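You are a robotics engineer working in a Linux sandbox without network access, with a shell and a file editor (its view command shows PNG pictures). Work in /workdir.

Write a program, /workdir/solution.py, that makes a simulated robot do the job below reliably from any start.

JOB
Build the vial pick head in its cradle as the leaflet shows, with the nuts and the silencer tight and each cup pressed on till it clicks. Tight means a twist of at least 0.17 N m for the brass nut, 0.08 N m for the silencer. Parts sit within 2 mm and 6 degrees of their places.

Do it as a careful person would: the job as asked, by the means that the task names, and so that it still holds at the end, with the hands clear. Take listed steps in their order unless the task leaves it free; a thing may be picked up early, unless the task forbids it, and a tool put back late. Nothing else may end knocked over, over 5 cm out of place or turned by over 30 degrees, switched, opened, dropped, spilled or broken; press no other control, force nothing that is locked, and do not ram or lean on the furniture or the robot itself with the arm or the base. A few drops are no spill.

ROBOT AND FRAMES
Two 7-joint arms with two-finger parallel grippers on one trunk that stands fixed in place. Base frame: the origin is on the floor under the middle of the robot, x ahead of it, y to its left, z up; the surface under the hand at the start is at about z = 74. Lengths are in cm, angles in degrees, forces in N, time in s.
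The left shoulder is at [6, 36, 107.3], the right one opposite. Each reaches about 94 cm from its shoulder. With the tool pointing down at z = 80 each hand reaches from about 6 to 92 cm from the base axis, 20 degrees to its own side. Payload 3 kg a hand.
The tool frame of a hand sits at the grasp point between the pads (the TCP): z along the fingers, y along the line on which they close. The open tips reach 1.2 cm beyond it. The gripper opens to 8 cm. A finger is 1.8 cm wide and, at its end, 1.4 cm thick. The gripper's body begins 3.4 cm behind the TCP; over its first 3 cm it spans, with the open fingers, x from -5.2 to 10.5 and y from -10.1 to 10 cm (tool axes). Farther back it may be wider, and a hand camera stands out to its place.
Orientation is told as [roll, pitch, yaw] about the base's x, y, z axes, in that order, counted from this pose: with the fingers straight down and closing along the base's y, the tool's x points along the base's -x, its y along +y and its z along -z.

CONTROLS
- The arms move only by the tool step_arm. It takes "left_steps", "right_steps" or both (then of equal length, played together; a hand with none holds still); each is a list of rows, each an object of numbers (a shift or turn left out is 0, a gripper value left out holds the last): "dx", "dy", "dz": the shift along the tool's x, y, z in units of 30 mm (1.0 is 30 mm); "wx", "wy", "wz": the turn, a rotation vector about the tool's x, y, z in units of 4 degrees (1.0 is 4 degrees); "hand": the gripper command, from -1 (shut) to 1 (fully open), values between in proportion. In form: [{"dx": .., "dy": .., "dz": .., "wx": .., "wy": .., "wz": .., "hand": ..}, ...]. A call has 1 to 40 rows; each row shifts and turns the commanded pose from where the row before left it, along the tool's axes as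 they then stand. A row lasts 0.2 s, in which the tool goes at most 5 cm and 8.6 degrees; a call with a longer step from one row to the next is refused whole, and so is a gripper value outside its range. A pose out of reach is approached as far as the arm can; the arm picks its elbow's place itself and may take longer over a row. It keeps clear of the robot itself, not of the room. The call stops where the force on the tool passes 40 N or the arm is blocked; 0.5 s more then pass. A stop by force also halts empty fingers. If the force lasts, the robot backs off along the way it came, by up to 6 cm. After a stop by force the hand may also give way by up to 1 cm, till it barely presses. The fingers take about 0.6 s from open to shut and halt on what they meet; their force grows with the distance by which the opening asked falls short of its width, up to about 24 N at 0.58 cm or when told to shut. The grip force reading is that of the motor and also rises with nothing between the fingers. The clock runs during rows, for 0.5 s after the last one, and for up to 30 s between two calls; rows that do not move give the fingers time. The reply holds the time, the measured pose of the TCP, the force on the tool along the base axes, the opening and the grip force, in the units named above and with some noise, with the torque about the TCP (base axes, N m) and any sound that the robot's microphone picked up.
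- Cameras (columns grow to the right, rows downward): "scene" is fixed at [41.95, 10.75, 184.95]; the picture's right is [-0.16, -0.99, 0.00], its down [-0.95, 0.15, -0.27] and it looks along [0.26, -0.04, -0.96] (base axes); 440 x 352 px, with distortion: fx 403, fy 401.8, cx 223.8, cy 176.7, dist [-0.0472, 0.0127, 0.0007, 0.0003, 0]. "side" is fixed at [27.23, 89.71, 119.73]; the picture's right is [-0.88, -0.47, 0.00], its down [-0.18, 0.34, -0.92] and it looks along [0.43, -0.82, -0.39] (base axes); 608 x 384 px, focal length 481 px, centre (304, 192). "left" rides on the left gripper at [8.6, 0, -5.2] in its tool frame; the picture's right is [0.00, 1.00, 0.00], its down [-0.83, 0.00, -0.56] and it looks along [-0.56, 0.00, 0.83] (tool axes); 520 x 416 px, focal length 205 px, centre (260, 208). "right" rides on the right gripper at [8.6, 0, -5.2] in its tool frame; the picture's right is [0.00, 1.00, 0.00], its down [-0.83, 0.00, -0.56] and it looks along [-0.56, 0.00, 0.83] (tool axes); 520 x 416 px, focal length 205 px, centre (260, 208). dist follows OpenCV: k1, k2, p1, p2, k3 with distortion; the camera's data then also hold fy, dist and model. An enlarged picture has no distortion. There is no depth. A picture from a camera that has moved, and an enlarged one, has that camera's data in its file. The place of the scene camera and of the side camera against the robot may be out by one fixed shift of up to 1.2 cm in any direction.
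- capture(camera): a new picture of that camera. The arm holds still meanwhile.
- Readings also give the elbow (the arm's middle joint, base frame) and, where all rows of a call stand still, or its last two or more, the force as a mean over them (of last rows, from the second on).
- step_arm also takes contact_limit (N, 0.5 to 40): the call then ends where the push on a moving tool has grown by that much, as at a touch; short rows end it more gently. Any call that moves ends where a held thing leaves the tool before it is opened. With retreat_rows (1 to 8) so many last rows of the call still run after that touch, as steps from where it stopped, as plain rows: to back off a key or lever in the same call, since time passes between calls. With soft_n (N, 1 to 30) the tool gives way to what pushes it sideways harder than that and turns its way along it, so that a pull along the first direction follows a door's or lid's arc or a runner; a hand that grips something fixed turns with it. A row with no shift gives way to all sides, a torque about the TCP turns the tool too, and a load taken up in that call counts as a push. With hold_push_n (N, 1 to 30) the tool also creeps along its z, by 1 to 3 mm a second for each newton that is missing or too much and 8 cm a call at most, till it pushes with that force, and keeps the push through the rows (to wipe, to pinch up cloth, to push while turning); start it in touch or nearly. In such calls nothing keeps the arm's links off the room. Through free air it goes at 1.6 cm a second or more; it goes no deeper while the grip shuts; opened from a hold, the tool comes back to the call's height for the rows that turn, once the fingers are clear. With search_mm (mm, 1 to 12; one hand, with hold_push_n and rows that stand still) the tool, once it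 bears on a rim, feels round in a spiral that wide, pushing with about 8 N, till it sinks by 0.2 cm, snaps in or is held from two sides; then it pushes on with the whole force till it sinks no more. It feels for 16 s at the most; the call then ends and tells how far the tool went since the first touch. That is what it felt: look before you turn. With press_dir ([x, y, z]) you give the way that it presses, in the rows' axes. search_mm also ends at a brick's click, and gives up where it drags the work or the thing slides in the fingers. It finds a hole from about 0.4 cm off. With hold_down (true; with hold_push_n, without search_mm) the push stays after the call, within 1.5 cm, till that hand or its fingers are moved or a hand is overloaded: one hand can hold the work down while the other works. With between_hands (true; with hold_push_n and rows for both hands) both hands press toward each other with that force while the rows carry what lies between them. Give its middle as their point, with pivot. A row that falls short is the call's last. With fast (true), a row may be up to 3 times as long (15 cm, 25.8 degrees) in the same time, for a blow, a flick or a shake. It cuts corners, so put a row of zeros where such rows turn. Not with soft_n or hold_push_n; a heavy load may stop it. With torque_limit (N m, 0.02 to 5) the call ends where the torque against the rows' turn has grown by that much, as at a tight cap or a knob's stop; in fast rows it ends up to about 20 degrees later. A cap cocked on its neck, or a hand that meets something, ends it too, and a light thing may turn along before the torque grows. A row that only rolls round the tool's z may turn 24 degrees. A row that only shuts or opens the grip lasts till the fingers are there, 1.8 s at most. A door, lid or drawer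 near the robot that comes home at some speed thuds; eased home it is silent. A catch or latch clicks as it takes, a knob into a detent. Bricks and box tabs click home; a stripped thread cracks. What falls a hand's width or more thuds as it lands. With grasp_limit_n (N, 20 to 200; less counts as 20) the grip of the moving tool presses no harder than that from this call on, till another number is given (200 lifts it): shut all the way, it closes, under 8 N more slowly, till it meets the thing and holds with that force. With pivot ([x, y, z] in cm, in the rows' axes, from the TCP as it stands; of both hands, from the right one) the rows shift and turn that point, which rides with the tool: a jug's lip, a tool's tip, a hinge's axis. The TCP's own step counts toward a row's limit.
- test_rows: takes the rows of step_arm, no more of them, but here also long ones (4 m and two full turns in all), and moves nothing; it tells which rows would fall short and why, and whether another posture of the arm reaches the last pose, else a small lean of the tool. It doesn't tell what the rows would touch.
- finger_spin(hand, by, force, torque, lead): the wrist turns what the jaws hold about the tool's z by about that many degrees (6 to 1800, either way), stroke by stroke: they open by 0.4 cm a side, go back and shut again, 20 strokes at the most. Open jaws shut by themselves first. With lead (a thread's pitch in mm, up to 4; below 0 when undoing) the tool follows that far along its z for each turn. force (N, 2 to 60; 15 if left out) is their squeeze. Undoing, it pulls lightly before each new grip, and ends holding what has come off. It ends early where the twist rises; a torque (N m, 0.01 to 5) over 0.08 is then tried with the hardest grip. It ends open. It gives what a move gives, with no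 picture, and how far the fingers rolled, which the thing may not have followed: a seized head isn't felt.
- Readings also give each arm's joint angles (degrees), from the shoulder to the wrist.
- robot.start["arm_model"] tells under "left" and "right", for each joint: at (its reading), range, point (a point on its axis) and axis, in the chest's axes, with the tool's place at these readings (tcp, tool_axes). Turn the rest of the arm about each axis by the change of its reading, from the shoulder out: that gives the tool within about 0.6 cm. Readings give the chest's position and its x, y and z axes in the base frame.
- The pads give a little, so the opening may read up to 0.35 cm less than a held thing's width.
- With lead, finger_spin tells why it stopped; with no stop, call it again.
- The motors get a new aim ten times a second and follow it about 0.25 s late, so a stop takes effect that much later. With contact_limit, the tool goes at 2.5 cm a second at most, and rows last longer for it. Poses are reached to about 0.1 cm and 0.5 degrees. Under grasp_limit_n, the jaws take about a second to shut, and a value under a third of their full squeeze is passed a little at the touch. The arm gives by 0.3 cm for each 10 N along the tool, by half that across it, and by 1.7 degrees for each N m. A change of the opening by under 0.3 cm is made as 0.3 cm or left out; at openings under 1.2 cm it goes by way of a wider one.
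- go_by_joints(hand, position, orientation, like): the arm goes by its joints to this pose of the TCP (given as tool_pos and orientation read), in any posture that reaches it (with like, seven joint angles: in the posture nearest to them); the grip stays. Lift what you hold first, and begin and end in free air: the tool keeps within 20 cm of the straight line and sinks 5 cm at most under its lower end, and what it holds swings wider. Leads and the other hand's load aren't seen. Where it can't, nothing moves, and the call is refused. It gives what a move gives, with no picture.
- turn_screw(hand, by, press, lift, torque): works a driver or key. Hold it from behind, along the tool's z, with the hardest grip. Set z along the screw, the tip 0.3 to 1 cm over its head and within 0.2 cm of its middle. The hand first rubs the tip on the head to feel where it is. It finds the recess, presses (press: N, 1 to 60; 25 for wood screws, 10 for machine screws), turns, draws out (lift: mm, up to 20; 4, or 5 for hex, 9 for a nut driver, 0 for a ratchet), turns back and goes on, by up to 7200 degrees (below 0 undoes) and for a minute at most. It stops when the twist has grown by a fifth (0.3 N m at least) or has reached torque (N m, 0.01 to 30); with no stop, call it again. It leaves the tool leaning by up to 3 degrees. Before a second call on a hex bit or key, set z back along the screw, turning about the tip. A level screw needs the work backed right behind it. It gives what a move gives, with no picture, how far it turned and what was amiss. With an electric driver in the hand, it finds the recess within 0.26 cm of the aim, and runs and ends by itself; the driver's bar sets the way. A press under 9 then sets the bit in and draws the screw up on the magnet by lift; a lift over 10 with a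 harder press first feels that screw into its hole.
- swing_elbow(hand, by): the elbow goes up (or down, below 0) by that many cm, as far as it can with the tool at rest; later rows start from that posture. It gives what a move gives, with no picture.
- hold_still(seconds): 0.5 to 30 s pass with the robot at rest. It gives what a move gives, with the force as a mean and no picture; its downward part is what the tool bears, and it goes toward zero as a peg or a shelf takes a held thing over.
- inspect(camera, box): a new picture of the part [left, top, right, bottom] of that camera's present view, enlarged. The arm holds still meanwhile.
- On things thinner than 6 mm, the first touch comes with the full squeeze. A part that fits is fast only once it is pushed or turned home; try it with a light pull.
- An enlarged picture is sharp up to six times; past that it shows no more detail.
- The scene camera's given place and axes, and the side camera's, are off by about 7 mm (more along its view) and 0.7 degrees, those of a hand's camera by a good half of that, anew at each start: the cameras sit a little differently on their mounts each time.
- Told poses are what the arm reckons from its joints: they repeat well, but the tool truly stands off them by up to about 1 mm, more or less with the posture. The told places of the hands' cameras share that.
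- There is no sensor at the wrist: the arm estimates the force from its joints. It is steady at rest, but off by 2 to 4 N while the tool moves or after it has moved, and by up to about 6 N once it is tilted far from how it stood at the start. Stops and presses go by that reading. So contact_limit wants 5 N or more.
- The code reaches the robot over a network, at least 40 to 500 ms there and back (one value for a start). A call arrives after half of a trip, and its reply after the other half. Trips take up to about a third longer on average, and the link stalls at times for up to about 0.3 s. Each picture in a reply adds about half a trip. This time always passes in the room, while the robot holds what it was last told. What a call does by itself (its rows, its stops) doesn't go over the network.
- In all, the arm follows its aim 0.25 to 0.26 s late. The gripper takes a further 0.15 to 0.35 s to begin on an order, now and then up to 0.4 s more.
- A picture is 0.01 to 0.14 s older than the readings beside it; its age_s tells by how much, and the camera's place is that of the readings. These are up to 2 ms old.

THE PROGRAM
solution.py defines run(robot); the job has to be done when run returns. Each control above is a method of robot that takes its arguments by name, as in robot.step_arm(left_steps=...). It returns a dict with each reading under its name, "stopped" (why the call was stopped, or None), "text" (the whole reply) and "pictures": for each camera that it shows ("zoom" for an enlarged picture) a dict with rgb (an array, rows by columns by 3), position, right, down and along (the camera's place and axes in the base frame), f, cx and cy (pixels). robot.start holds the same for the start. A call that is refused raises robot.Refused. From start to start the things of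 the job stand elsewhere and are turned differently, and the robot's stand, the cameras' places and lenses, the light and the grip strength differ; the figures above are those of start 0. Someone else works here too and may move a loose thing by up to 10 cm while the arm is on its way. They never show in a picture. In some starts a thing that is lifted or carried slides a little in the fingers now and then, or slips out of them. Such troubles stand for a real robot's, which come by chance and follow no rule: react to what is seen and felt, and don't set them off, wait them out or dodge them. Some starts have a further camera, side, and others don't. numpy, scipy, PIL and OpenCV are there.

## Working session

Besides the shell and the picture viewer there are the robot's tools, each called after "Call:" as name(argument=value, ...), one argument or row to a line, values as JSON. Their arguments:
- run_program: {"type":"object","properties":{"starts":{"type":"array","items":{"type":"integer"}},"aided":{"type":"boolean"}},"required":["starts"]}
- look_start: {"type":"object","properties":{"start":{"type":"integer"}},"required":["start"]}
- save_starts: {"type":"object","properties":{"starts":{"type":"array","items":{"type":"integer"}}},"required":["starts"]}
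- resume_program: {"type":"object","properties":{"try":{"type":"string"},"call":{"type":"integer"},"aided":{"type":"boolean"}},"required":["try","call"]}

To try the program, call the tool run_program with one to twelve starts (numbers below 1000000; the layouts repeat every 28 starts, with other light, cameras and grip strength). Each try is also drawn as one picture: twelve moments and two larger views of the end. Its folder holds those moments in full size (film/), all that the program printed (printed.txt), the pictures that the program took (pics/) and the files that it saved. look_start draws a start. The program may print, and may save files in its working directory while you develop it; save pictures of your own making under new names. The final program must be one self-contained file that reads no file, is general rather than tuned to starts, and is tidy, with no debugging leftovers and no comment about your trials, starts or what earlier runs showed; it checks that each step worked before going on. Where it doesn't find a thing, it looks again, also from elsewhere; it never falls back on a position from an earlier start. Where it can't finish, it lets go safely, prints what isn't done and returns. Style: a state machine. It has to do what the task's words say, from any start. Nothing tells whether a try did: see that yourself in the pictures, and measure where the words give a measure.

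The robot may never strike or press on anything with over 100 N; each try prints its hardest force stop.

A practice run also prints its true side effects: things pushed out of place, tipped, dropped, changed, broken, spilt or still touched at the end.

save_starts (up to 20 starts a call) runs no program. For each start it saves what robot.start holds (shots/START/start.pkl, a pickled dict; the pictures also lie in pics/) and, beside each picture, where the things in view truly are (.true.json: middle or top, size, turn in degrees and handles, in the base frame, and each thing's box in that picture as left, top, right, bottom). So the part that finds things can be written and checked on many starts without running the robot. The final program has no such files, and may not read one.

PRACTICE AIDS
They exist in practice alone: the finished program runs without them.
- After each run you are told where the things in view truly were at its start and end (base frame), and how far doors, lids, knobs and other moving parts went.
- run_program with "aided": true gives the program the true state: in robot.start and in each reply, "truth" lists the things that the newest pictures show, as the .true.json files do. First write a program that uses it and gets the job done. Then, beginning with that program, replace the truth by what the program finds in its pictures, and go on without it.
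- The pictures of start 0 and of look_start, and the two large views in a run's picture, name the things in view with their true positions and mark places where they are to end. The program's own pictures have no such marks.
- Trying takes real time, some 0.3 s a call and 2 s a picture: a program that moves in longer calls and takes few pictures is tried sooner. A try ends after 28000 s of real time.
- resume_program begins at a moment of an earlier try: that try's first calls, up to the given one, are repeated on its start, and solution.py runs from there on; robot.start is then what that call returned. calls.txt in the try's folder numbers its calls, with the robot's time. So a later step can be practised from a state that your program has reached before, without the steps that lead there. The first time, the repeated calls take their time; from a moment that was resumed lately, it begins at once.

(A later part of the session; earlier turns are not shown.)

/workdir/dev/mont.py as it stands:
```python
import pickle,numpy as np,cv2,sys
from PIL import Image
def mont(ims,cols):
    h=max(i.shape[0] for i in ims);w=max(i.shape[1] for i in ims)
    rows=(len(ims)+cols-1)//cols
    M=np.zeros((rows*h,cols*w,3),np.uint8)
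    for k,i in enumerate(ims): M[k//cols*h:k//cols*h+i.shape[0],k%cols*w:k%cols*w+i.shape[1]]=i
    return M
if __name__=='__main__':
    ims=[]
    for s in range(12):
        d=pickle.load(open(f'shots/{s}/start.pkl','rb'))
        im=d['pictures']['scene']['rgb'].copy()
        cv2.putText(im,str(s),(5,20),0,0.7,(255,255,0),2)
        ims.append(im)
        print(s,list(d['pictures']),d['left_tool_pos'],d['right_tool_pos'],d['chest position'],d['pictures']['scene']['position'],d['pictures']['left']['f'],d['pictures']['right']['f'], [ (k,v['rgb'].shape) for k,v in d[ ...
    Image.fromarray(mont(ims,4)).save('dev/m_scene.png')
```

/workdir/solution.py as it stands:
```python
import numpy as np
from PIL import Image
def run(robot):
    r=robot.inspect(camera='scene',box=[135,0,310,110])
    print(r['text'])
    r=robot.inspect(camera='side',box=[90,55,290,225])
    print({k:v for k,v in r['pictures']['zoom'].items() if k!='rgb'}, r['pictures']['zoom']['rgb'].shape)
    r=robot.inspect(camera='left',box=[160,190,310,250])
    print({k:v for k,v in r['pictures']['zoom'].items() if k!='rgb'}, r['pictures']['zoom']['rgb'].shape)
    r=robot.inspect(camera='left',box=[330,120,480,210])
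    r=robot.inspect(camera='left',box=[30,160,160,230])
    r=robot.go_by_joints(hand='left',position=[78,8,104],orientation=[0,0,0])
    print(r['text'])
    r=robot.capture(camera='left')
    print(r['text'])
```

View /workdir/dev/m.png

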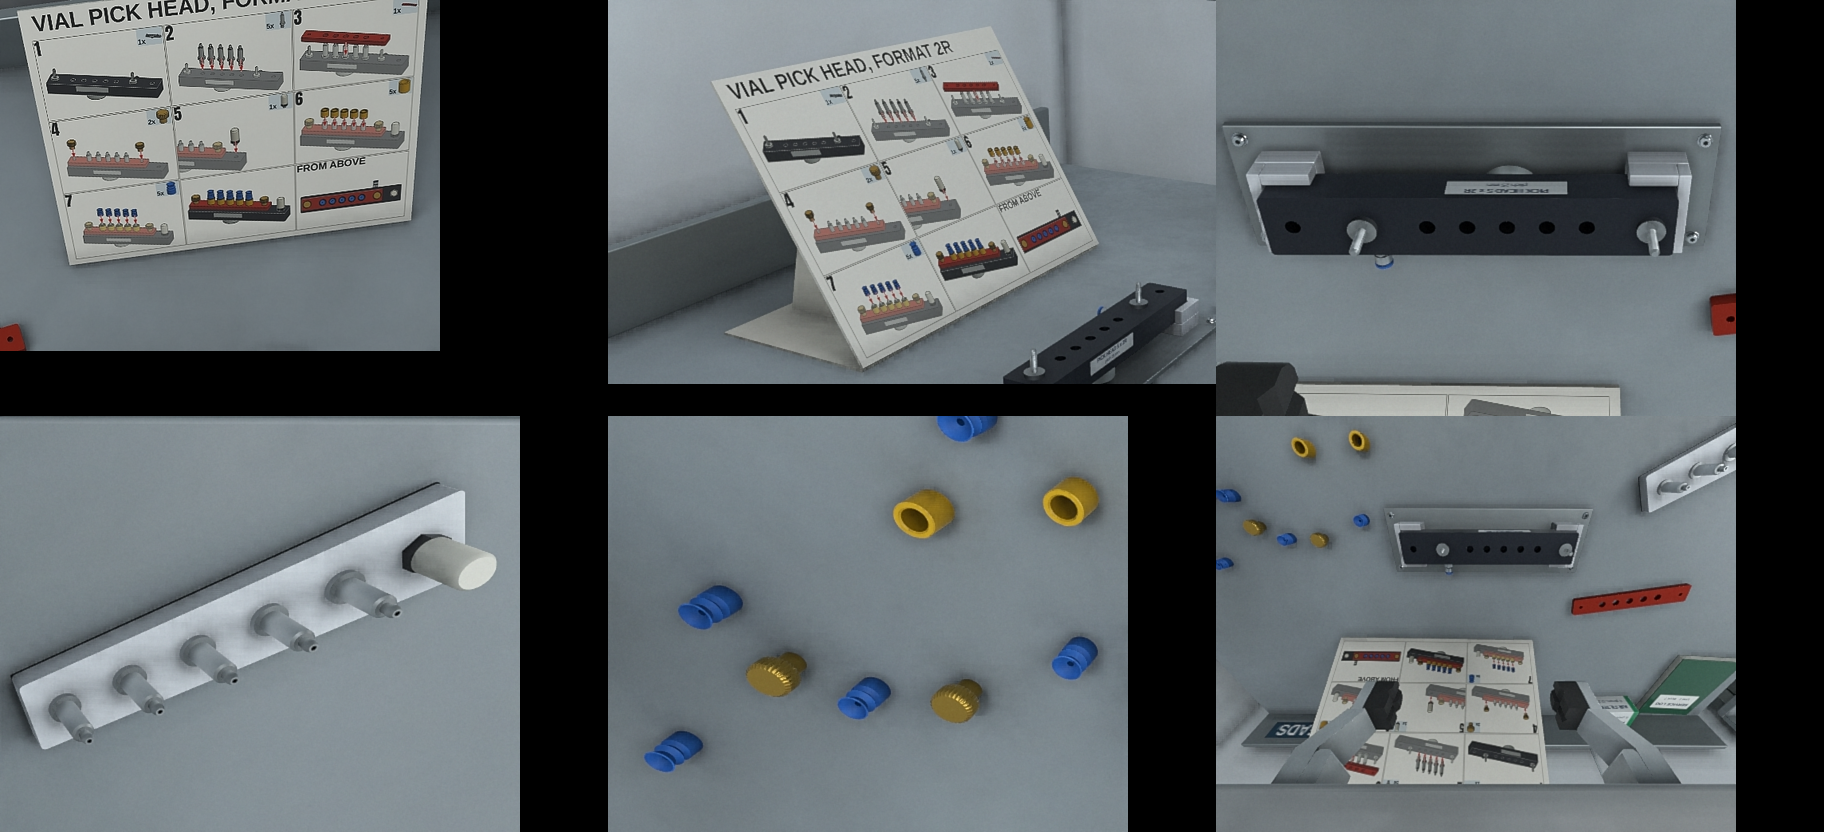

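```bash
cd /workdir; cat > dev/lib.py <<'E'
import numpy as np, cv2, pickle
from scipy.spatial.transform import Rotation as Rot
R0=np.diag([-1.,1,-1])
def rot(rpy): return Rot.from_euler('xyz',rpy,degrees=True).as_matrix()@R0
def proj(p,X):
    X=np.atleast_2d(np.asarray(X,float))-p['position']
    z=X@p['along']
    return np.c_[p['cx']+p['f']*(X@p['right'])/z,p['cy']+p['f']*(X@p['down'])/z]
class A:
    def __init__(s,robot,h):
        s.robot=robot;s.h=h;s.r=robot.start
    @property
    def p(s): return np.array(s.r[s.h+'_tool_pos'],float)
    @property
    def R(s): return rot(s.r[s.h+'_orientation'])
    def rows(s,p,R,v=4.0,w=8.0,hand=None):
        p0,Rc=s.p,s.R
        rv=Rot.from_matrix(Rc.T@R).as_rotvec(degrees=True)
        n=int(max(1,np.ceil(np.linalg.norm(p-p0)/v),np.ceil(np.linalg.norm(rv)/w)))
        out=[]
        for i in range(n):
            d=Rc.T@(p-p0)/n/3; a=rv/n/4
            row=dict(dx=d[0],dy=d[1],dz=d[2],wx=a[0],wy=a[1],wz=a[2])
            row={k:float(x) for k,x in row.items()}
            if hand is not None: row['hand']=hand
            out.append(row); Rc=Rc@Rot.from_rotvec(rv/n,degrees=True).as_matrix()
        return out
    def step(s,rows,**k):
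        s.r=s.robot.step_arm(**{s.h+'_steps':rows},**k); return s.r
    def go(s,p,rpy,v=4.0,w=8.0,hand=None,**k):
        R=rot(rpy) if np.ndim(rpy)==1 else rpy
        p=np.array(p,float)
        r=s.step(s.rows(p,R,v,w,hand),**k)
        print('go',s.h,np.round(p,2),'->',s.p,r[s.h+'_orientation'],'F',r[s.h+'_force'],'w',r[s.h+'_gripper_width'],'t',r['time_s'],r['stopped'],list(r.get('pictures',{})))
        return r
    def cam(s):
        R=s.R
        return dict(position=s.p+R@[8.6,0,-5.2],right=R@[0,1,0],down=R@[-.828,0,-.5607],along=R@[-.5607,0,.828],f=204.6,cx=260,cy=208)
    def zoom(s,X,rad):
        c=s.cam(); u=proj(c,X)[0]; d=(np.array(X)-c['position'])@c['along']
        h=max(rad/d*204.6,35); 
        box=[u[0]-h*1.25,u[1]-h,u[0]+h*1.25,u[1]+h]
        box=[int(round(x)) for x in [max(box[0],0),max(box[1],0),min(box[2],520),min(box[3],416)]]
        return s.robot.inspect(camera=s.h,box=box)['pictures']['zoom']
E
cat > dev/mk.sh <<'E'
#!/bin/bash
cat dev/lib.py $1 > solution.py
E
chmod +x dev/mk.sh
cat > dev/e1.py <<'E'
def run(robot):
    L=A(robot,'left')
    r=L.go([80,8,104],[0,-32,0])
    print(r.keys()); print(r['text'])
    L.go([80,8,104],[0,-32,0])
    robot.capture(camera='left')
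    for j in range(3):
        for i in range(3):
            robot.inspect(camera='left',box=[130+i*80,90+j*55,130+i*80+100,90+j*55+80])
E
dev/mk.sh dev/e1.py
```

```text
(no output)
```

Call:
run_program(
  starts=[0],
  aided=true,
)

```text
start 0: the program ran to its end; ended at 5 s after 12 calls; force stops 0; side effects: none; picture: runs/004_start0/film.png
truly, at the start (base frame, cm): red keeper plate middle [87.4, 37.2, 74.5], turned -81.0 degrees; cup stem middle [61.9, 47.0, 77.1], turned -61.0 degrees; yellow spacer middle [57.8, 1.9, 74.9], turned -126.0 degrees; cup stem middle [63.8, 43.7, 77.1], turned -61.0 degrees; yellow spacer middle [64.5, -7.2, 74.9], turned -118.0 degrees; cup stem middle [65.7, 40.4, 77.1], turned -61.0 degrees; yellow spacer middle [65.2, -14.7, 74.9], turned -87.0 degrees; cup stem middle [67.5, 37.1, 77.1], turned -61.0 degrees; yellow spacer middle [57.8, -22.2, 74.9], turned -114.0 degrees; cup stem middle [69.4, 33.8, 77.1], turned -61.0 degrees; yellow spacer middle [69.1, -36.1, 74.9], turned -56.0 degrees; silencer middle [60.1, 50.4, 77.1], turned -61.0 degrees; suction cup middle [73.6, -9.7, 75.0], turned -113.0 degrees; suction cup middle [60.4, -10.6, 75.0], turned -126.0 degrees; suction cup middle [76.4, -22.6, 75.0], turned -68.0 degrees; suction cup middle [70.5, -28.1, 75.0], turned -74.0 degrees
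truly, at the end (base frame, cm): red keeper plate middle [87.4, 37.2, 74.5], turned -81.0 degrees; cup stem middle [61.9, 47.0, 77.1], turned -61.0 degrees; yellow spacer middle [57.8, 1.9, 74.9], turned -126.0 degrees; cup stem middle [63.8, 43.7, 77.1], turned -61.0 degrees; yellow spacer middle [64.5, -7.2, 74.9], turned -118.0 degrees; cup stem middle [65.7, 40.4, 77.1], turned -61.0 degrees; yellow spacer middle [65.2, -14.7, 74.9], turned -87.0 degrees; cup stem middle [67.5, 37.1, 77.1], turned -61.0 degrees; yellow spacer middle [57.8, -22.2, 74.9], turned -114.0 degrees; cup stem middle [69.4, 33.8, 77.1], turned -61.0 degrees; yellow spacer middle [69.1, -36.1, 74.9], turned -56.0 degrees; silencer middle [60.1, 50.4, 77.1], turned -61.0 degrees; suction cup middle [73.6, -9.7, 75.0], turned -113.0 degrees; suction cup middle [60.4, -10.6, 75.0], turned -126.0 degrees; suction cup middle [76.4, -22.6, 75.0], turned -68.0 degrees; suction cup middle [70.5, -28.1, 75.0], turned -74.0 degrees
go left [ 80.   8. 104.] -> [ 80.04   8.07 104.01] [-0.1, -32.0, -0.1] F [0.4, -0.7, -0.7] w 8.0 t 2.6 None []
dict_keys(['stopped', 'text', 'time_s', 'left_tool_pos', 'left_orientation', 'left_force', 'left_wrist_torque', 'left_gripper_width', 'left_grip_force', 'left_joint angles', 'left_elbow', 'right_tool_pos', 'right_orientation', 'right_force', 'right_wrist_torque', 'right_gripper_width', 'right_grip_force', 'right_joint angles', 'right_elbow', "left joints allow a turn about the tool's z of", 'chest position', 'chest axes', 'truth', 'pictures'])
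time_s: 2.6
left_tool_pos: [80.04, 8.07, 104.01]
left_orientation: [-0.1, -32.0, -0.1]
left_force: [0.4, -0.7, -0.7]
left_wrist_torque: [0.02, 0.07, 0.09]
left_gripper_width: 8.0
left_grip_force: 0.1
left_joint angles: [22.8, 32.5, -1.5, 87.1, -19.9, 31.9, 35.9]
left_elbow: [28.1, 26.91, 129.51]
right_tool_pos: [57.56, -24.94, 100.58]
right_orientation: [0.0, 0.0, 0.0]
right_force: [-1.8, 1.2, 0.3]
right_wrist_torque: [-0.16, -0.17, -0.03]
right_gripper_width: 8.0
right_grip_force: 0.0
right_joint angles: [7.5, 0.9, 4.6, 127.6, -0.1, 51.4, 12.2]
right_elbow: [14.62, -34.19, 138.8]
left joints allow a turn about the tool's z of: [260.0, -120.0]
chest position: [0.0, 0.01, 107.29]
chest axes: [[1.0, 0.0, 0.0], [0.0, 1.0, 0.0], [0.0, 0.0, 1.0]]
go left [ 80.   8. 104.] -> [ 80.04   7.94 104.03] [-0.1, -32.0, 0.4] F [0.8, -0.9, -0.1] w 8.0 t 4.0 None []
```

```bash
cd /workdir; cat > dev/show.py <<'E'
import sys,glob,os;sys.path.insert(0,os.path.dirname(__file__))
from mont import *
import argparse
a=argparse.ArgumentParser();a.add_argument('run');a.add_argument('-c',type=int,default=3);a.add_argument('-n',default=None);a.add_argument('-r',action='store_true');a.add_argument('-s',type=float,default=1);a.add_argument('-o',default='dev/m.png')
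a=a.parse_args()
d=glob.glob(f'runs/{a.run}*')[0]
fs=sorted((f for f in glob.glob(d+'/pics/*.png') if '/000_' not in f),key=lambda f:int(os.path.basename(f).split('_')[0]))
if a.n:
    want=[]
    for t in a.n.split(','):
        if '-' in t: x,y=t.split('-');want+=range(int(x),int(y)+1)
        else: want.append(int(t))
    fs=[f for f in fs if int(os.path.basename(f).split('_')[0]) in want]
ims=[]
for f in fs:
    im=np.array(Image.open(f).convert('RGB'))
    if a.r: im=im[::-1,::-1].copy()
    if a.s!=1: im=cv2.resize(im,None,fx=a.s,fy=a.s,interpolation=cv2.INTER_AREA if a.s<1 else cv2.INTER_CUBIC)
    cv2.putText(im,os.path.basename(f)[:-4],(3,14),0,0.45,(255,255,0),1);ims.append(im)
print(len(ims))
Image.fromarray(mont(ims,a.c)).save(a.o)
E
python3 dev/show.py 004 -c 3 -r -n 3-12 -s 0.9
```

```text
10
```

View /workdir/dev/m.png

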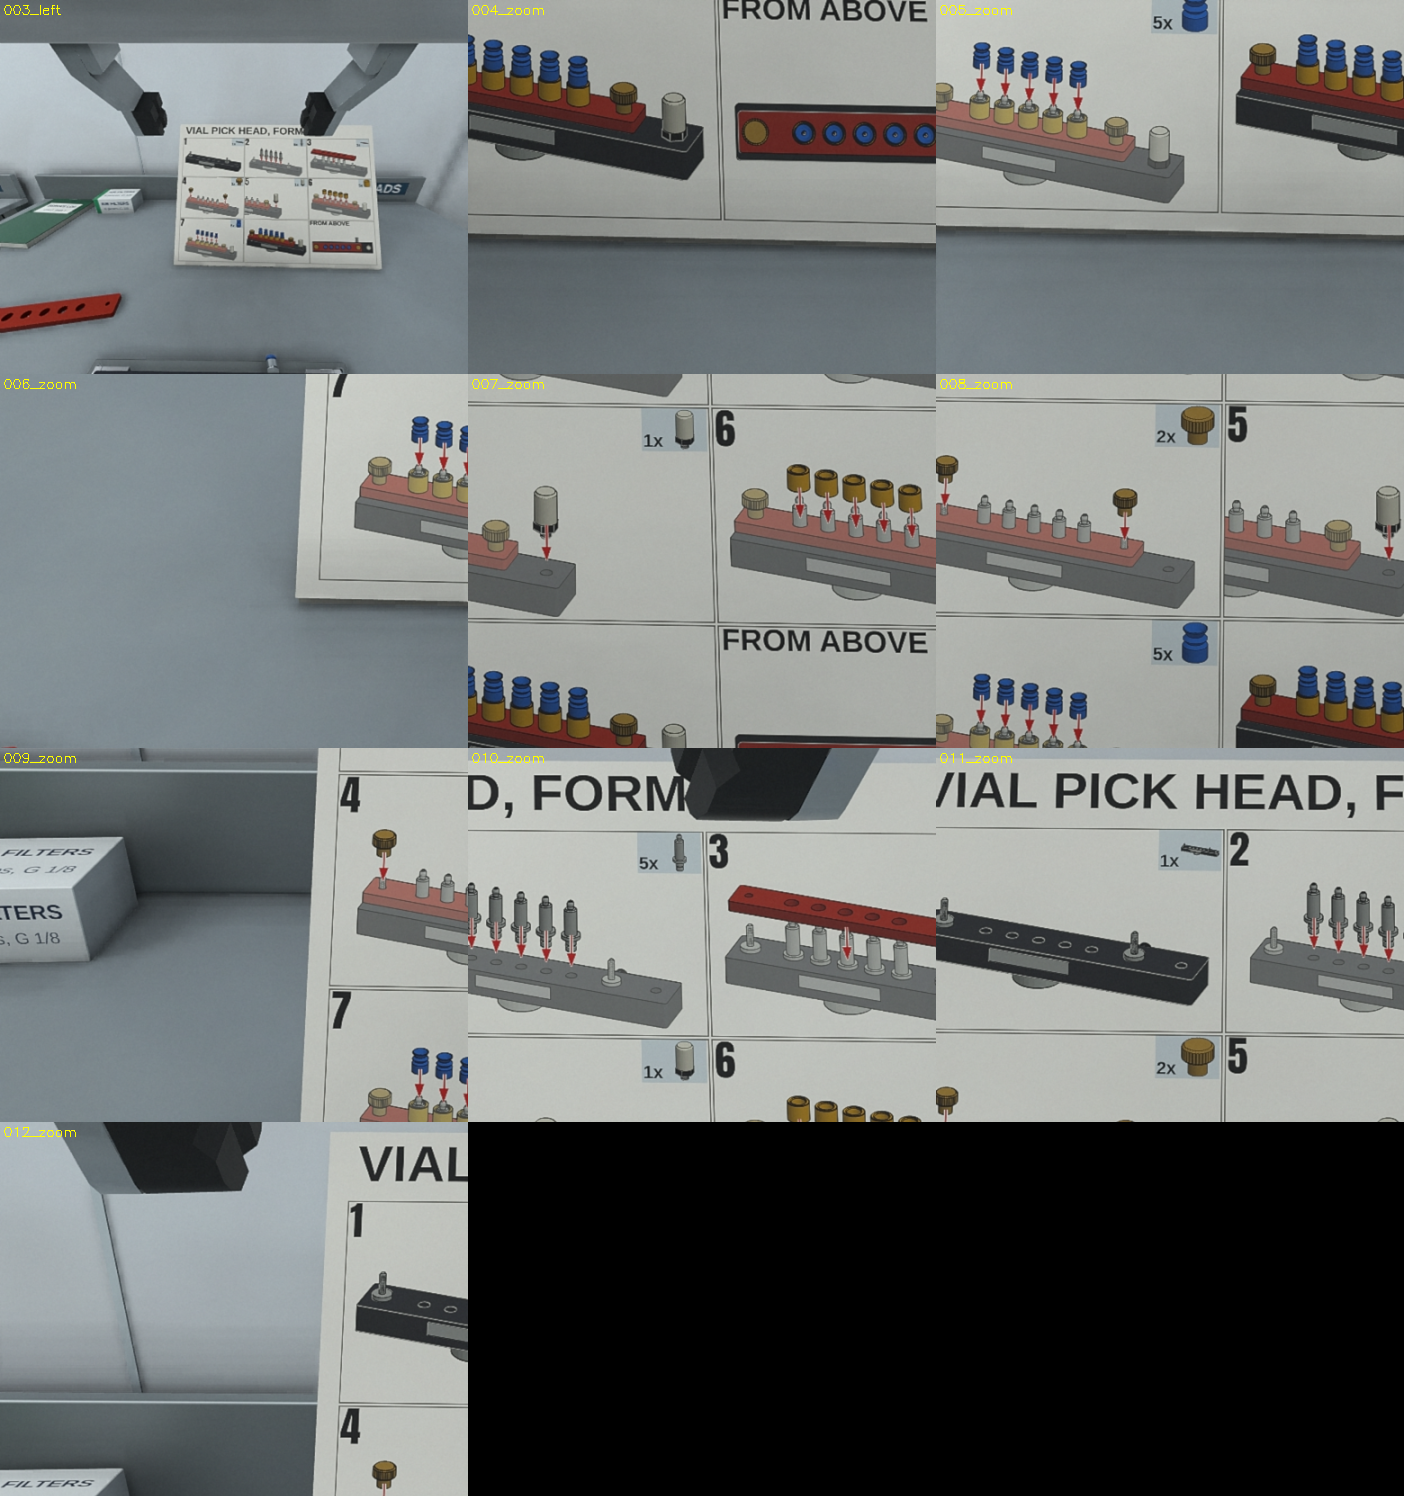

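```bash
cd /workdir; cat > dev/top.py <<'E'
import pickle,numpy as np,cv2,json,glob,sys
sys.path.insert(0,'dev')
from mont import mont
from lib import proj
from PIL import Image
ims=[]
for s in range(14):
    d=pickle.load(open(f'shots/{s}/start.pkl','rb'))
    th={}
    for f in glob.glob(f'shots/{s}/pics/*.true.json'):
        for t in json.load(open(f))['things']: th[(t['name'],tuple(t['centre']))]=t
    import collections
    print(s,dict(collections.Counter(k[0] for k in th)), min(t['foot_top_z'][0] for t in th.values()))
    for k,t in th.items():
        if k[0] not in('cup stem','yellow spacer','suction cup'): print('   ',k,t['size'],t['yaw'],t['foot_top_z'])
    xs=np.arange(115,35,-0.25);ys=np.arange(70,-50,-0.25)
    X,Y=np.meshgrid(xs,ys,indexing='ij')
    z=min(t['foot_top_z'][0] for t in th.values())+2
    P=np.c_[X.ravel(),Y.ravel(),np.full(X.size,z)]
    out=[]
    for c in('left','right'):
        p=d['pictures'][c];u=proj(p,P).astype(np.float32)
        out.append(cv2.remap(p['rgb'],u[:,0].reshape(X.shape),u[:,1].reshape(X.shape),cv2.INTER_LINEAR))
    im=np.where((Y>-5)[...,None],out[0],out[1]).copy()
    for y in(36,-36): cv2.circle(im,(int((70-y)*4),int((115-6)*4)),int(79.7*4),(0,255,0),1)
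    cv2.putText(im,str(s),(5,20),0,0.7,(255,255,0),2)
    ims.append(im)
Image.fromarray(mont(ims,4)).save('dev/m.png')
E
python3 dev/top.py
```

```text
0 {'red keeper plate': 1, 'cup stem': 5, 'yellow spacer': 5, 'silencer': 1, 'suction cup': 4} 74.0
    ('red keeper plate', (87.4, 37.2, 74.5)) [20.8, 3.4, 1.0] -81.0 [74.0, 75.0]
    ('silencer', (60.1, 50.4, 77.1)) [2.0, 2.0, 4.3] -61.0 [75.0, 79.3]
1 {'red keeper plate': 1, 'cup stem': 5, 'yellow spacer': 5, 'silencer': 1, 'suction cup': 4} 74.0
    ('red keeper plate', (85.2, 43.5, 74.5)) [20.8, 3.4, 1.0] -61.0 [74.0, 75.0]
    ('silencer', (68.9, 52.3, 77.1)) [2.0, 2.0, 4.3] -106.0 [75.0, 79.3]
2 {'red keeper plate': 1, 'cup stem': 5, 'yellow spacer': 5, 'silencer': 1, 'suction cup': 4} 74.0
    ('red keeper plate', (91.9, 39.1, 74.5)) [20.8, 3.4, 1.0] -75.0 [74.0, 75.0]
    ('silencer', (61.1, 51.6, 77.1)) [2.0, 2.0, 4.3] -86.0 [75.0, 79.3]
3 {'red keeper plate': 1, 'cup stem': 5, 'yellow spacer': 5, 'silencer': 1, 'suction cup': 4} 74.0
    ('red keeper plate', (86.8, 43.2, 74.5)) [20.8, 3.4, 1.0] -89.0 [74.0, 75.0]
    ('silencer', (64.8, 46.7, 77.1)) [2.0, 2.0, 4.3] -69.0 [75.0, 79.3]
4 {'red keeper plate': 1, 'cup stem': 5, 'yellow spacer': 5, 'silencer': 1, 'suction cup': 4} 74.0
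    ('red keeper plate', (93.8, 32.6, 74.5)) [20.8, 3.4, 1.0] -121.0 [74.0, 75.0]
    ('silencer', (61.0, 39.7, 77.1)) [2.0, 2.0, 4.3] -79.0 [75.0, 79.3]
5 {'red keeper plate': 1, 'cup stem': 5, 'yellow spacer': 5, 'silencer': 1, 'suction cup': 4} 74.0
    ('red keeper plate', (89.8, 39.4, 74.5)) [20.8, 3.4, 1.0] -63.0 [74.0, 75.0]
    ('silencer', (66.0, 50.5, 77.1)) [2.0, 2.0, 4.3] -70.0 [75.0, 79.3]
6 {'red keeper plate': 1, 'cup stem': 5, 'yellow spacer': 5, 'silencer': 1, 'suction cup': 4} 74.0
    ('red keeper plate', (76.9, 39.0, 74.5)) [20.8, 3.4, 1.0] -90.0 [74.0, 75.0]
    ('silencer', (66.9, 51.6, 77.1)) [2.0, 2.0, 4.3] -88.0 [75.0, 79.3]
7 {'red keeper plate': 1, 'cup stem': 5, 'yellow spacer': 5, 'silencer': 1, 'suction cup': 4} 74.0
    ('red keeper plate', (88.5, 35.2, 74.5)) [20.8, 3.4, 1.0] -94.0 [74.0, 75.0]
    ('silencer', (61.9, 44.0, 77.1)) [2.0, 2.0, 4.3] -90.0 [75.0, 79.3]
8 {'red keeper plate': 1, 'cup stem': 5, 'yellow spacer': 5, 'silencer': 1, 'suction cup': 4} 74.0
    ('red keeper plate', (80.7, 43.1, 74.5)) [20.8, 3.4, 1.0] -76.0 [74.0, 75.0]
    ('silencer', (60.9, 47.3, 77.1)) [2.0, 2.0, 4.3] -55.0 [75.0, 79.3]
9 {'red keeper plate': 1, 'cup stem': 5, 'yellow spacer': 5, 'silencer': 1, 'suction cup': 4} 74.0
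    ('red keeper plate', (92.2, 39.7, 74.5)) [20.8, 3.4, 1.0] -121.0 [74.0, 75.0]
    ('silencer', (71.3, 55.3, 77.1)) [2.0, 2.0, 4.3] -84.0 [75.0, 79.3]
10 {'red keeper plate': 1, 'cup stem': 5, 'yellow spacer': 5, 'silencer': 1, 'suction cup': 4} 74.0
    ('red keeper plate', (89.8, 42.0, 74.5)) [20.8, 3.4, 1.0] -99.0 [74.0, 75.0]
    ('silencer', (69.8, 52.6, 77.1)) [2.0, 2.0, 4.3] -87.0 [75.0, 79.3]
11 {'red keeper plate': 1, 'cup stem': 5, 'yellow spacer': 5, 'silencer': 1, 'suction cup': 4} 74.0
    ('red keeper plate', (76.8, 38.0, 74.5)) [20.8, 3.4, 1.0] -52.0 [74.0, 75.0]
    ('silencer', (58.8, 44.7, 77.1)) [2.0, 2.0, 4.3] -74.0 [75.0, 79.3]
12 {'red keeper plate': 1, 'cup stem': 5, 'yellow spacer': 5, 'silencer': 1, 'suction cup': 4} 74.0
    ('red keeper plate', (77.3, 43.9, 74.5)) [20.8, 3.4, 1.0] -111.0 [74.0, 75.0]
    ('silencer', (65.3, 41.2, 77.1)) [2.0, 2.0, 4.3] -83.0 [75.0, 79.3]
13 {'red keeper plate': 1, 'cup stem': 5, 'yellow spacer': 5, 'silencer': 1, 'suction cup': 4} 74.0
    ('red keeper plate', (77.5, 43.3, 74.5)) [20.8, 3.4, 1.0] -53.0 [74.0, 75.0]
    ('silencer', (64.9, 51.6, 77.1)) [2.0, 2.0, 4.3] -94.0 [75.0, 79.3]
```

View /workdir/dev/m.png

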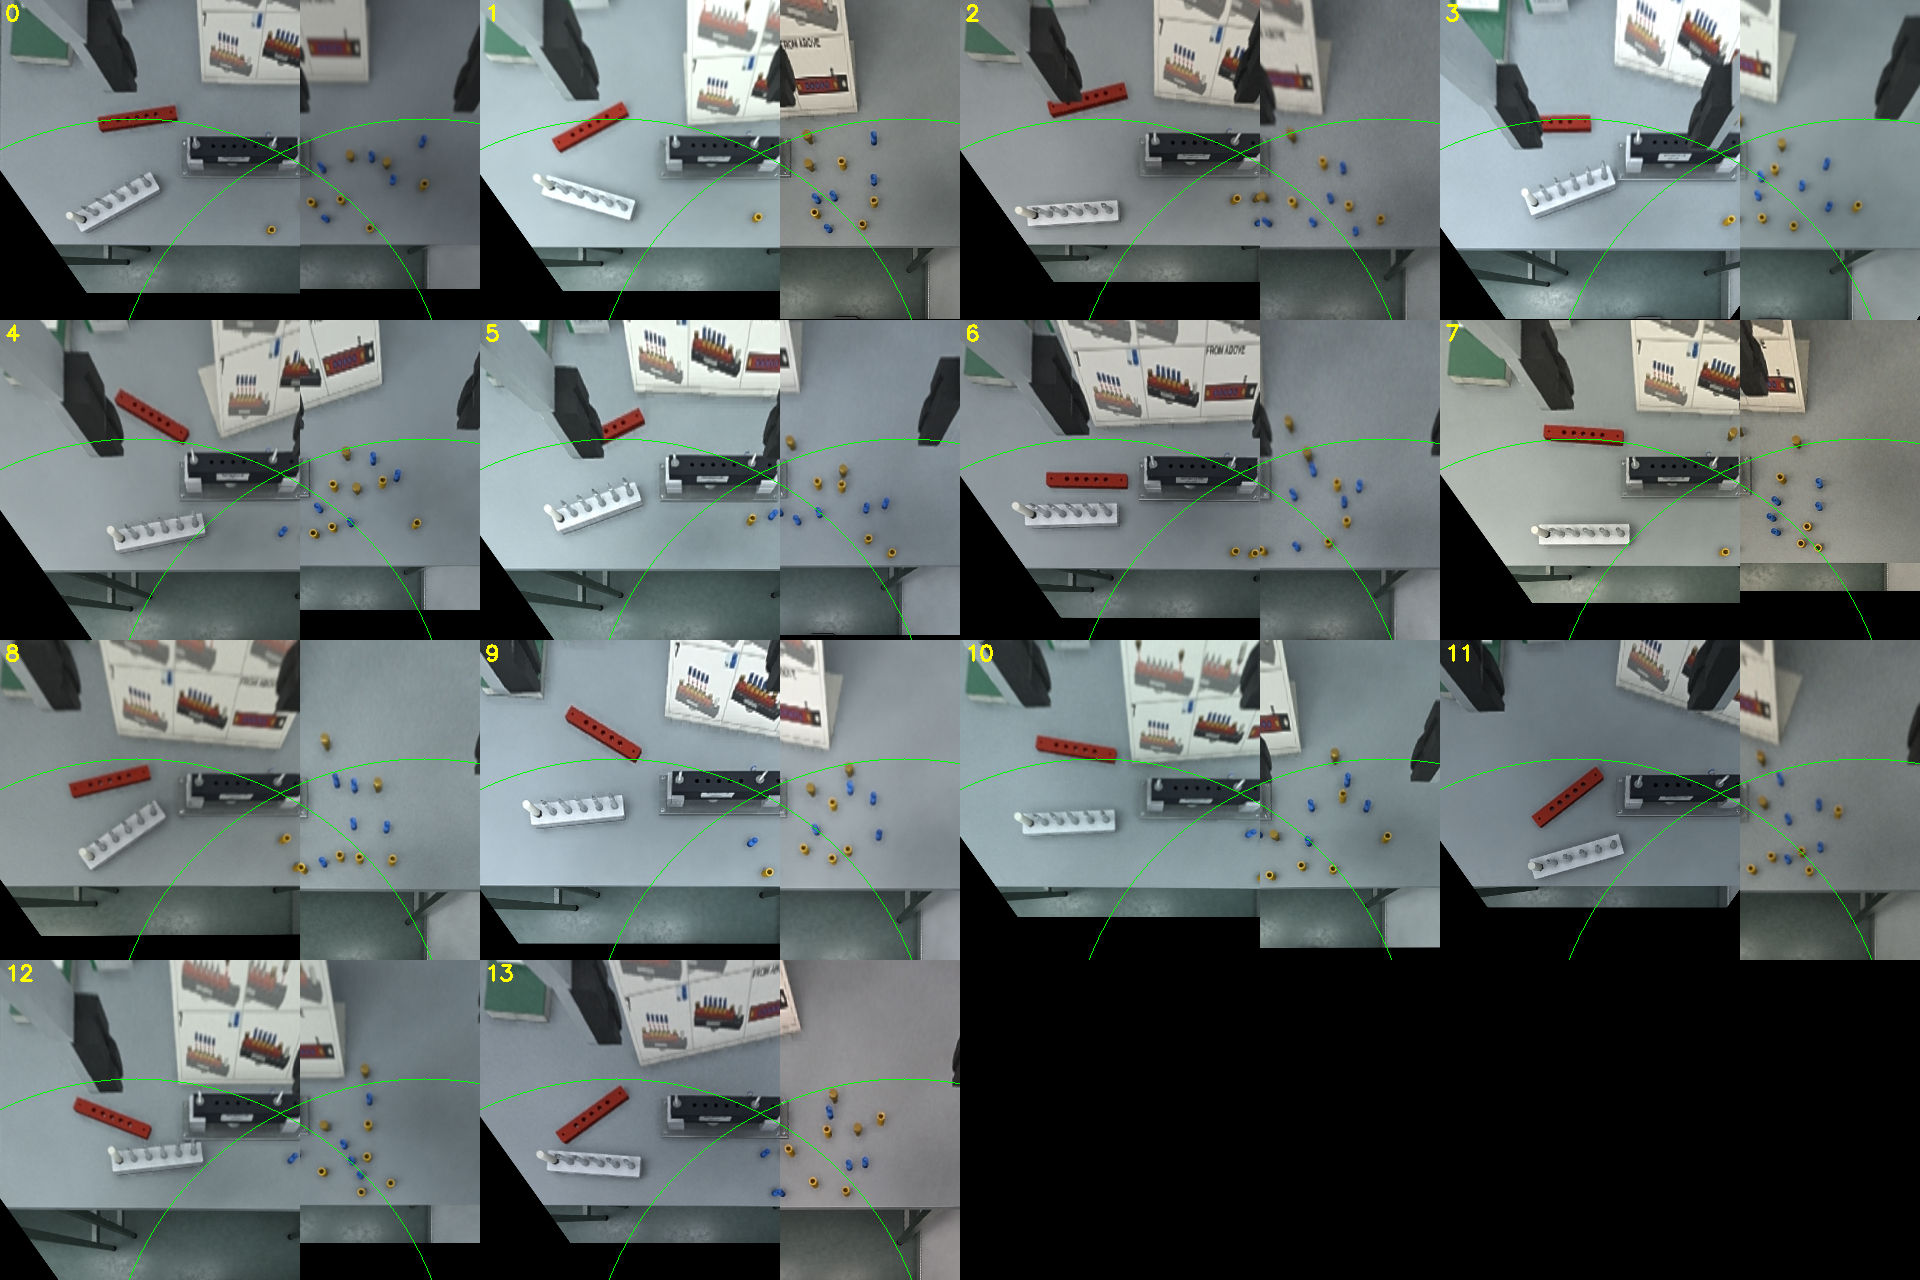

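```bash
cd /workdir; cat > dev/e2.py <<'E'
def run(robot):
    L=A(robot,'left');Rr=A(robot,'right')
    L.go([76,10,92],[0,0,0])
    robot.capture(camera='left')
    for y in (18,10,1): L.zoom([77,y,79],4.5)
    L.go([70,10,90],[0,-28,0])
    robot.capture(camera='left')
    for y in (18,10,1): L.zoom([77,y,79],4.5)
    L.go([68,40,92],[0,-28,0])
    L.go([58,42,87],[0,-28,20])
    robot.capture(camera='left')
    L.zoom([65.7,40.4,77.5],3);L.zoom([60.1,50.4,77.5],3)
    L.go([62,42,95],[0,0,0])
    for k in range(3): 
        print(robot.test_rows(left_steps=L.rows(np.array([[77,-3.5,83],[77,1,83],[93,33,75]][k]),rot([0,0,0])))['text'])
    # small move behaviour
    for d in ([0.05,0,0],[0.05,0,0],[0.05,0,0],[0,0.05,0],[0,0.05,0],[0,0.05,0],[0,0,0.05],[0,0,0.05],[0,0,0],[0,0,0],[-0.1,-0.1,-0.1],[0,0,0]):
        p0=L.p; t0=L.r['time_s']; e=R0.T@np.array(d)/3
        L.step([dict(dx=float(e[0]),dy=float(e[1]),dz=float(e[2]))])
        print(d,L.p,np.round(L.p-p0,2),L.r['left_orientation'],L.r['left_force'],round(L.r['time_s']-t0,2))
    Rr.r=L.r
    Rr.go([66,-20,86],[0,-28,0])
    robot.capture(camera='right')
    Rr.zoom([76.4,-22.6,75],2);Rr.zoom([76,-15.5,75],2);Rr.zoom([65.2,-14.7,75],2)
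    robot.capture(camera='left')
    for h in (0,-0.5,-1):
        L.step([dict(hand=h)]); print(L.r['left_gripper_width'],L.r['left_grip_force'],L.r['time_s'])
        robot.inspect(camera='left',box=[160,220,360,380])
E
dev/mk.sh dev/e2.py
```

```text
(no output)
```

Call:
run_program(
  starts=[0],
  aided=true,
)

```text
start 0: the program ran to its end; ended at 24 s after 43 calls; force stops 0; side effects: none; picture: runs/005_start0/film.png
truly, at the start (base frame, cm): red keeper plate middle [87.4, 37.2, 74.5], turned -81.0 degrees; cup stem middle [61.9, 47.0, 77.1], turned -61.0 degrees; yellow spacer middle [57.8, 1.9, 74.9], turned -126.0 degrees; cup stem middle [63.8, 43.7, 77.1], turned -61.0 degrees; yellow spacer middle [64.5, -7.2, 74.9], turned -118.0 degrees; cup stem middle [65.7, 40.4, 77.1], turned -61.0 degrees; yellow spacer middle [65.2, -14.7, 74.9], turned -87.0 degrees; cup stem middle [67.5, 37.1, 77.1], turned -61.0 degrees; yellow spacer middle [57.8, -22.2, 74.9], turned -114.0 degrees; cup stem middle [69.4, 33.8, 77.1], turned -61.0 degrees; yellow spacer middle [69.1, -36.1, 74.9], turned -56.0 degrees; silencer middle [60.1, 50.4, 77.1], turned -61.0 degrees; suction cup middle [73.6, -9.7, 75.0], turned -113.0 degrees; suction cup middle [60.4, -10.6, 75.0], turned -126.0 degrees; suction cup middle [76.4, -22.6, 75.0], turned -68.0 degrees; suction cup middle [70.5, -28.1, 75.0], turned -74.0 degrees
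truly, at the end (base frame, cm): red keeper plate middle [87.4, 37.2, 74.5], turned -81.0 degrees; cup stem middle [61.9, 47.0, 77.1], turned -61.0 degrees; yellow spacer middle [57.8, 1.9, 74.9], turned -126.0 degrees; cup stem middle [63.8, 43.7, 77.1], turned -61.0 degrees; yellow spacer middle [64.5, -7.2, 74.9], turned -118.0 degrees; cup stem middle [65.7, 40.4, 77.1], turned -61.0 degrees; yellow spacer middle [65.2, -14.7, 74.9], turned -87.0 degrees; cup stem middle [67.5, 37.1, 77.1], turned -61.0 degrees; yellow spacer middle [57.8, -22.2, 74.9], turned -114.0 degrees; cup stem middle [69.4, 33.8, 77.1], turned -61.0 degrees; yellow spacer middle [69.1, -36.1, 74.9], turned -56.0 degrees; silencer middle [60.1, 50.4, 77.1], turned -61.0 degrees; suction cup middle [73.6, -9.7, 75.0], turned -113.0 degrees; suction cup middle [60.4, -10.6, 75.0], turned -126.0 degrees; suction cup middle [76.4, -22.6, 75.0], turned -68.0 degrees; suction cup middle [70.5, -28.1, 75.0], turned -74.0 degrees
go left [76. 10. 92.] -> [75.96 10.02 92.03] [0.1, 0.2, -0.1] F [-0.7, -1.1, -0.4] w 8.0 t 2.0 None []
go left [70. 10. 90.] -> [70.04 10.03 90.05] [0.0, -28.5, 0.3] F [1.2, -0.3, -1.3] w 8.0 t 3.7 None []
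go left [68. 40. 92.] -> [68.12 39.94 91.86] [-0.5, -27.9, 0.1] F [0.7, -1.3, 0.2] w 8.0 t 6.2 None []
go left [58. 42. 87.] -> [57.95 42.16 87.02] [0.3, -28.0, 19.8] F [1.2, -0.7, -0.7] w 8.0 t 7.3 None []
go left [62. 42. 95.] -> [62.09 41.89 95.01] [-0.2, 0.1, -0.3] F [-0.5, 0.5, -0.9] w 8.0 t 9.1 None []
left hand would fall short: row 13 (row 13: the arm is stretched; short by 1.0 cm and 0.0 degrees; no clear posture reaches the last pose from here; it does with the tool turned by [0.0, -30.0, 0.0] degrees about the base axes)
every row is in reach
left hand would fall short: row 8, 9, 10 (row 8: the arm is stretched; short by 0.6 cm and 0.0 degrees; no clear posture reaches the last pose from here)
[0.05, 0, 0] [62.08 41.91 95.01] [-0.01  0.02  0.  ] [-0.1, -0.1, -0.1] [-0.8, 0.0, -0.5] 0.9
[0.05, 0, 0] [62.17 41.9  95.  ] [ 0.09 -0.01 -0.01] [-0.1, -0.1, -0.1] [-1.0, -0.1, -0.3] 0.7
[0.05, 0, 0] [62.13 41.91 95.02] [-0.04  0.01  0.02] [-0.1, -0.1, -0.1] [-0.7, 0.3, -0.4] 0.8
[0, 0.05, 0] [62.15 42.03 95.05] [0.02 0.12 0.03] [-0.1, -0.1, -0.1] [-0.4, -0.3, -0.5] 0.7
[0, 0.05, 0] [62.15 42.01 95.04] [ 0.   -0.02 -0.01] [-0.1, -0.1, -0.1] [-0.3, -0.3, -0.5] 0.8
[0, 0.05, 0] [62.18 42.11 95.06] [0.03 0.1  0.02] [-0.1, -0.1, -0.1] [-0.5, -0.2, 0.0] 0.7
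[0, 0, 0.05] [62.19 42.1  95.05] [ 0.01 -0.01 -0.01] [-0.1, -0.1, -0.1] [-0.4, -0.2, -0.2] 0.8
[0, 0, 0.05] [62.15 42.11 95.14] [-0.04  0.01  0.09] [-0.1, -0.1, -0.1] [-0.2, -0.6, -0.3] 0.7
[0, 0, 0] [62.15 42.12 95.14] [0.   0.01 0.  ] [-0.1, -0.1, -0.1] [-0.1, -0.5, -0.4] 0.8
[0, 0, 0] [62.15 42.12 95.13] [ 0.    0.   -0.01] [-0.1, -0.1, -0.1] [-0.3, -0.4, -0.3] 0.7
[-0.1, -0.1, -0.1] [62.05 42.01 94.98] [-0.1  -0.11 -0.15] [-0.1, -0.1, -0.1] [-0.5, -0.7, -0.3] 0.7
[0, 0, 0] [62.05 42.02 94.99] [0.   0.01 0.01] [-0.1, -0.1, -0.1] [-0.4, -0.6, -0.5] 0.8
go right [ 66. -20.  86.] -> [ 66.03 -20.08  86.05] [0.3, -27.9, -0.2] F [-0.5, 1.5, -0.4] w 8.0 t 19.7 None []
4.02 0.1 21.3
1.99 0.0 22.5
0.0 18.7 23.8
```

```bash
cd /workdir; ls runs/005*/pics/*.png | tr '\n' ' '; python3 dev/show.py 005 -c 4 -r -n 1-16 -s 0.9; python3 dev/show.py 005 -c 4 -r -n 17-60 -s 0.9 -o dev/m2.png
```

```text
runs/005_start0/pics/000_left.png runs/005_start0/pics/000_right.png runs/005_start0/pics/000_scene.png runs/005_start0/pics/000_side.png runs/005_start0/pics/002_left.png runs/005_start0/pics/003_zoom.png runs/005_start0/pics/004_zoom.png runs/005_start0/pics/005_zoom.png runs/005_start0/pics/007_left.png runs/005_start0/pics/008_zoom.png runs/005_start0/pics/009_zoom.png runs/005_start0/pics/010_zoom.png runs/005_start0/pics/014_left.png runs/005_start0/pics/015_zoom.png runs/005_start0/pics/016_zoom.png runs/005_start0/pics/036_right.png runs/005_start0/pics/037_zoom.png runs/005_start0/pics/038_zoom.png runs/005_start0/pics/039_zoom.png runs/005_start0/pics/040_left.png runs/005_start0/pics/042_zoom.png runs/005_start0/pics/045_zoom.png runs/005_start0/pics/047_zoom.png 11
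8
```

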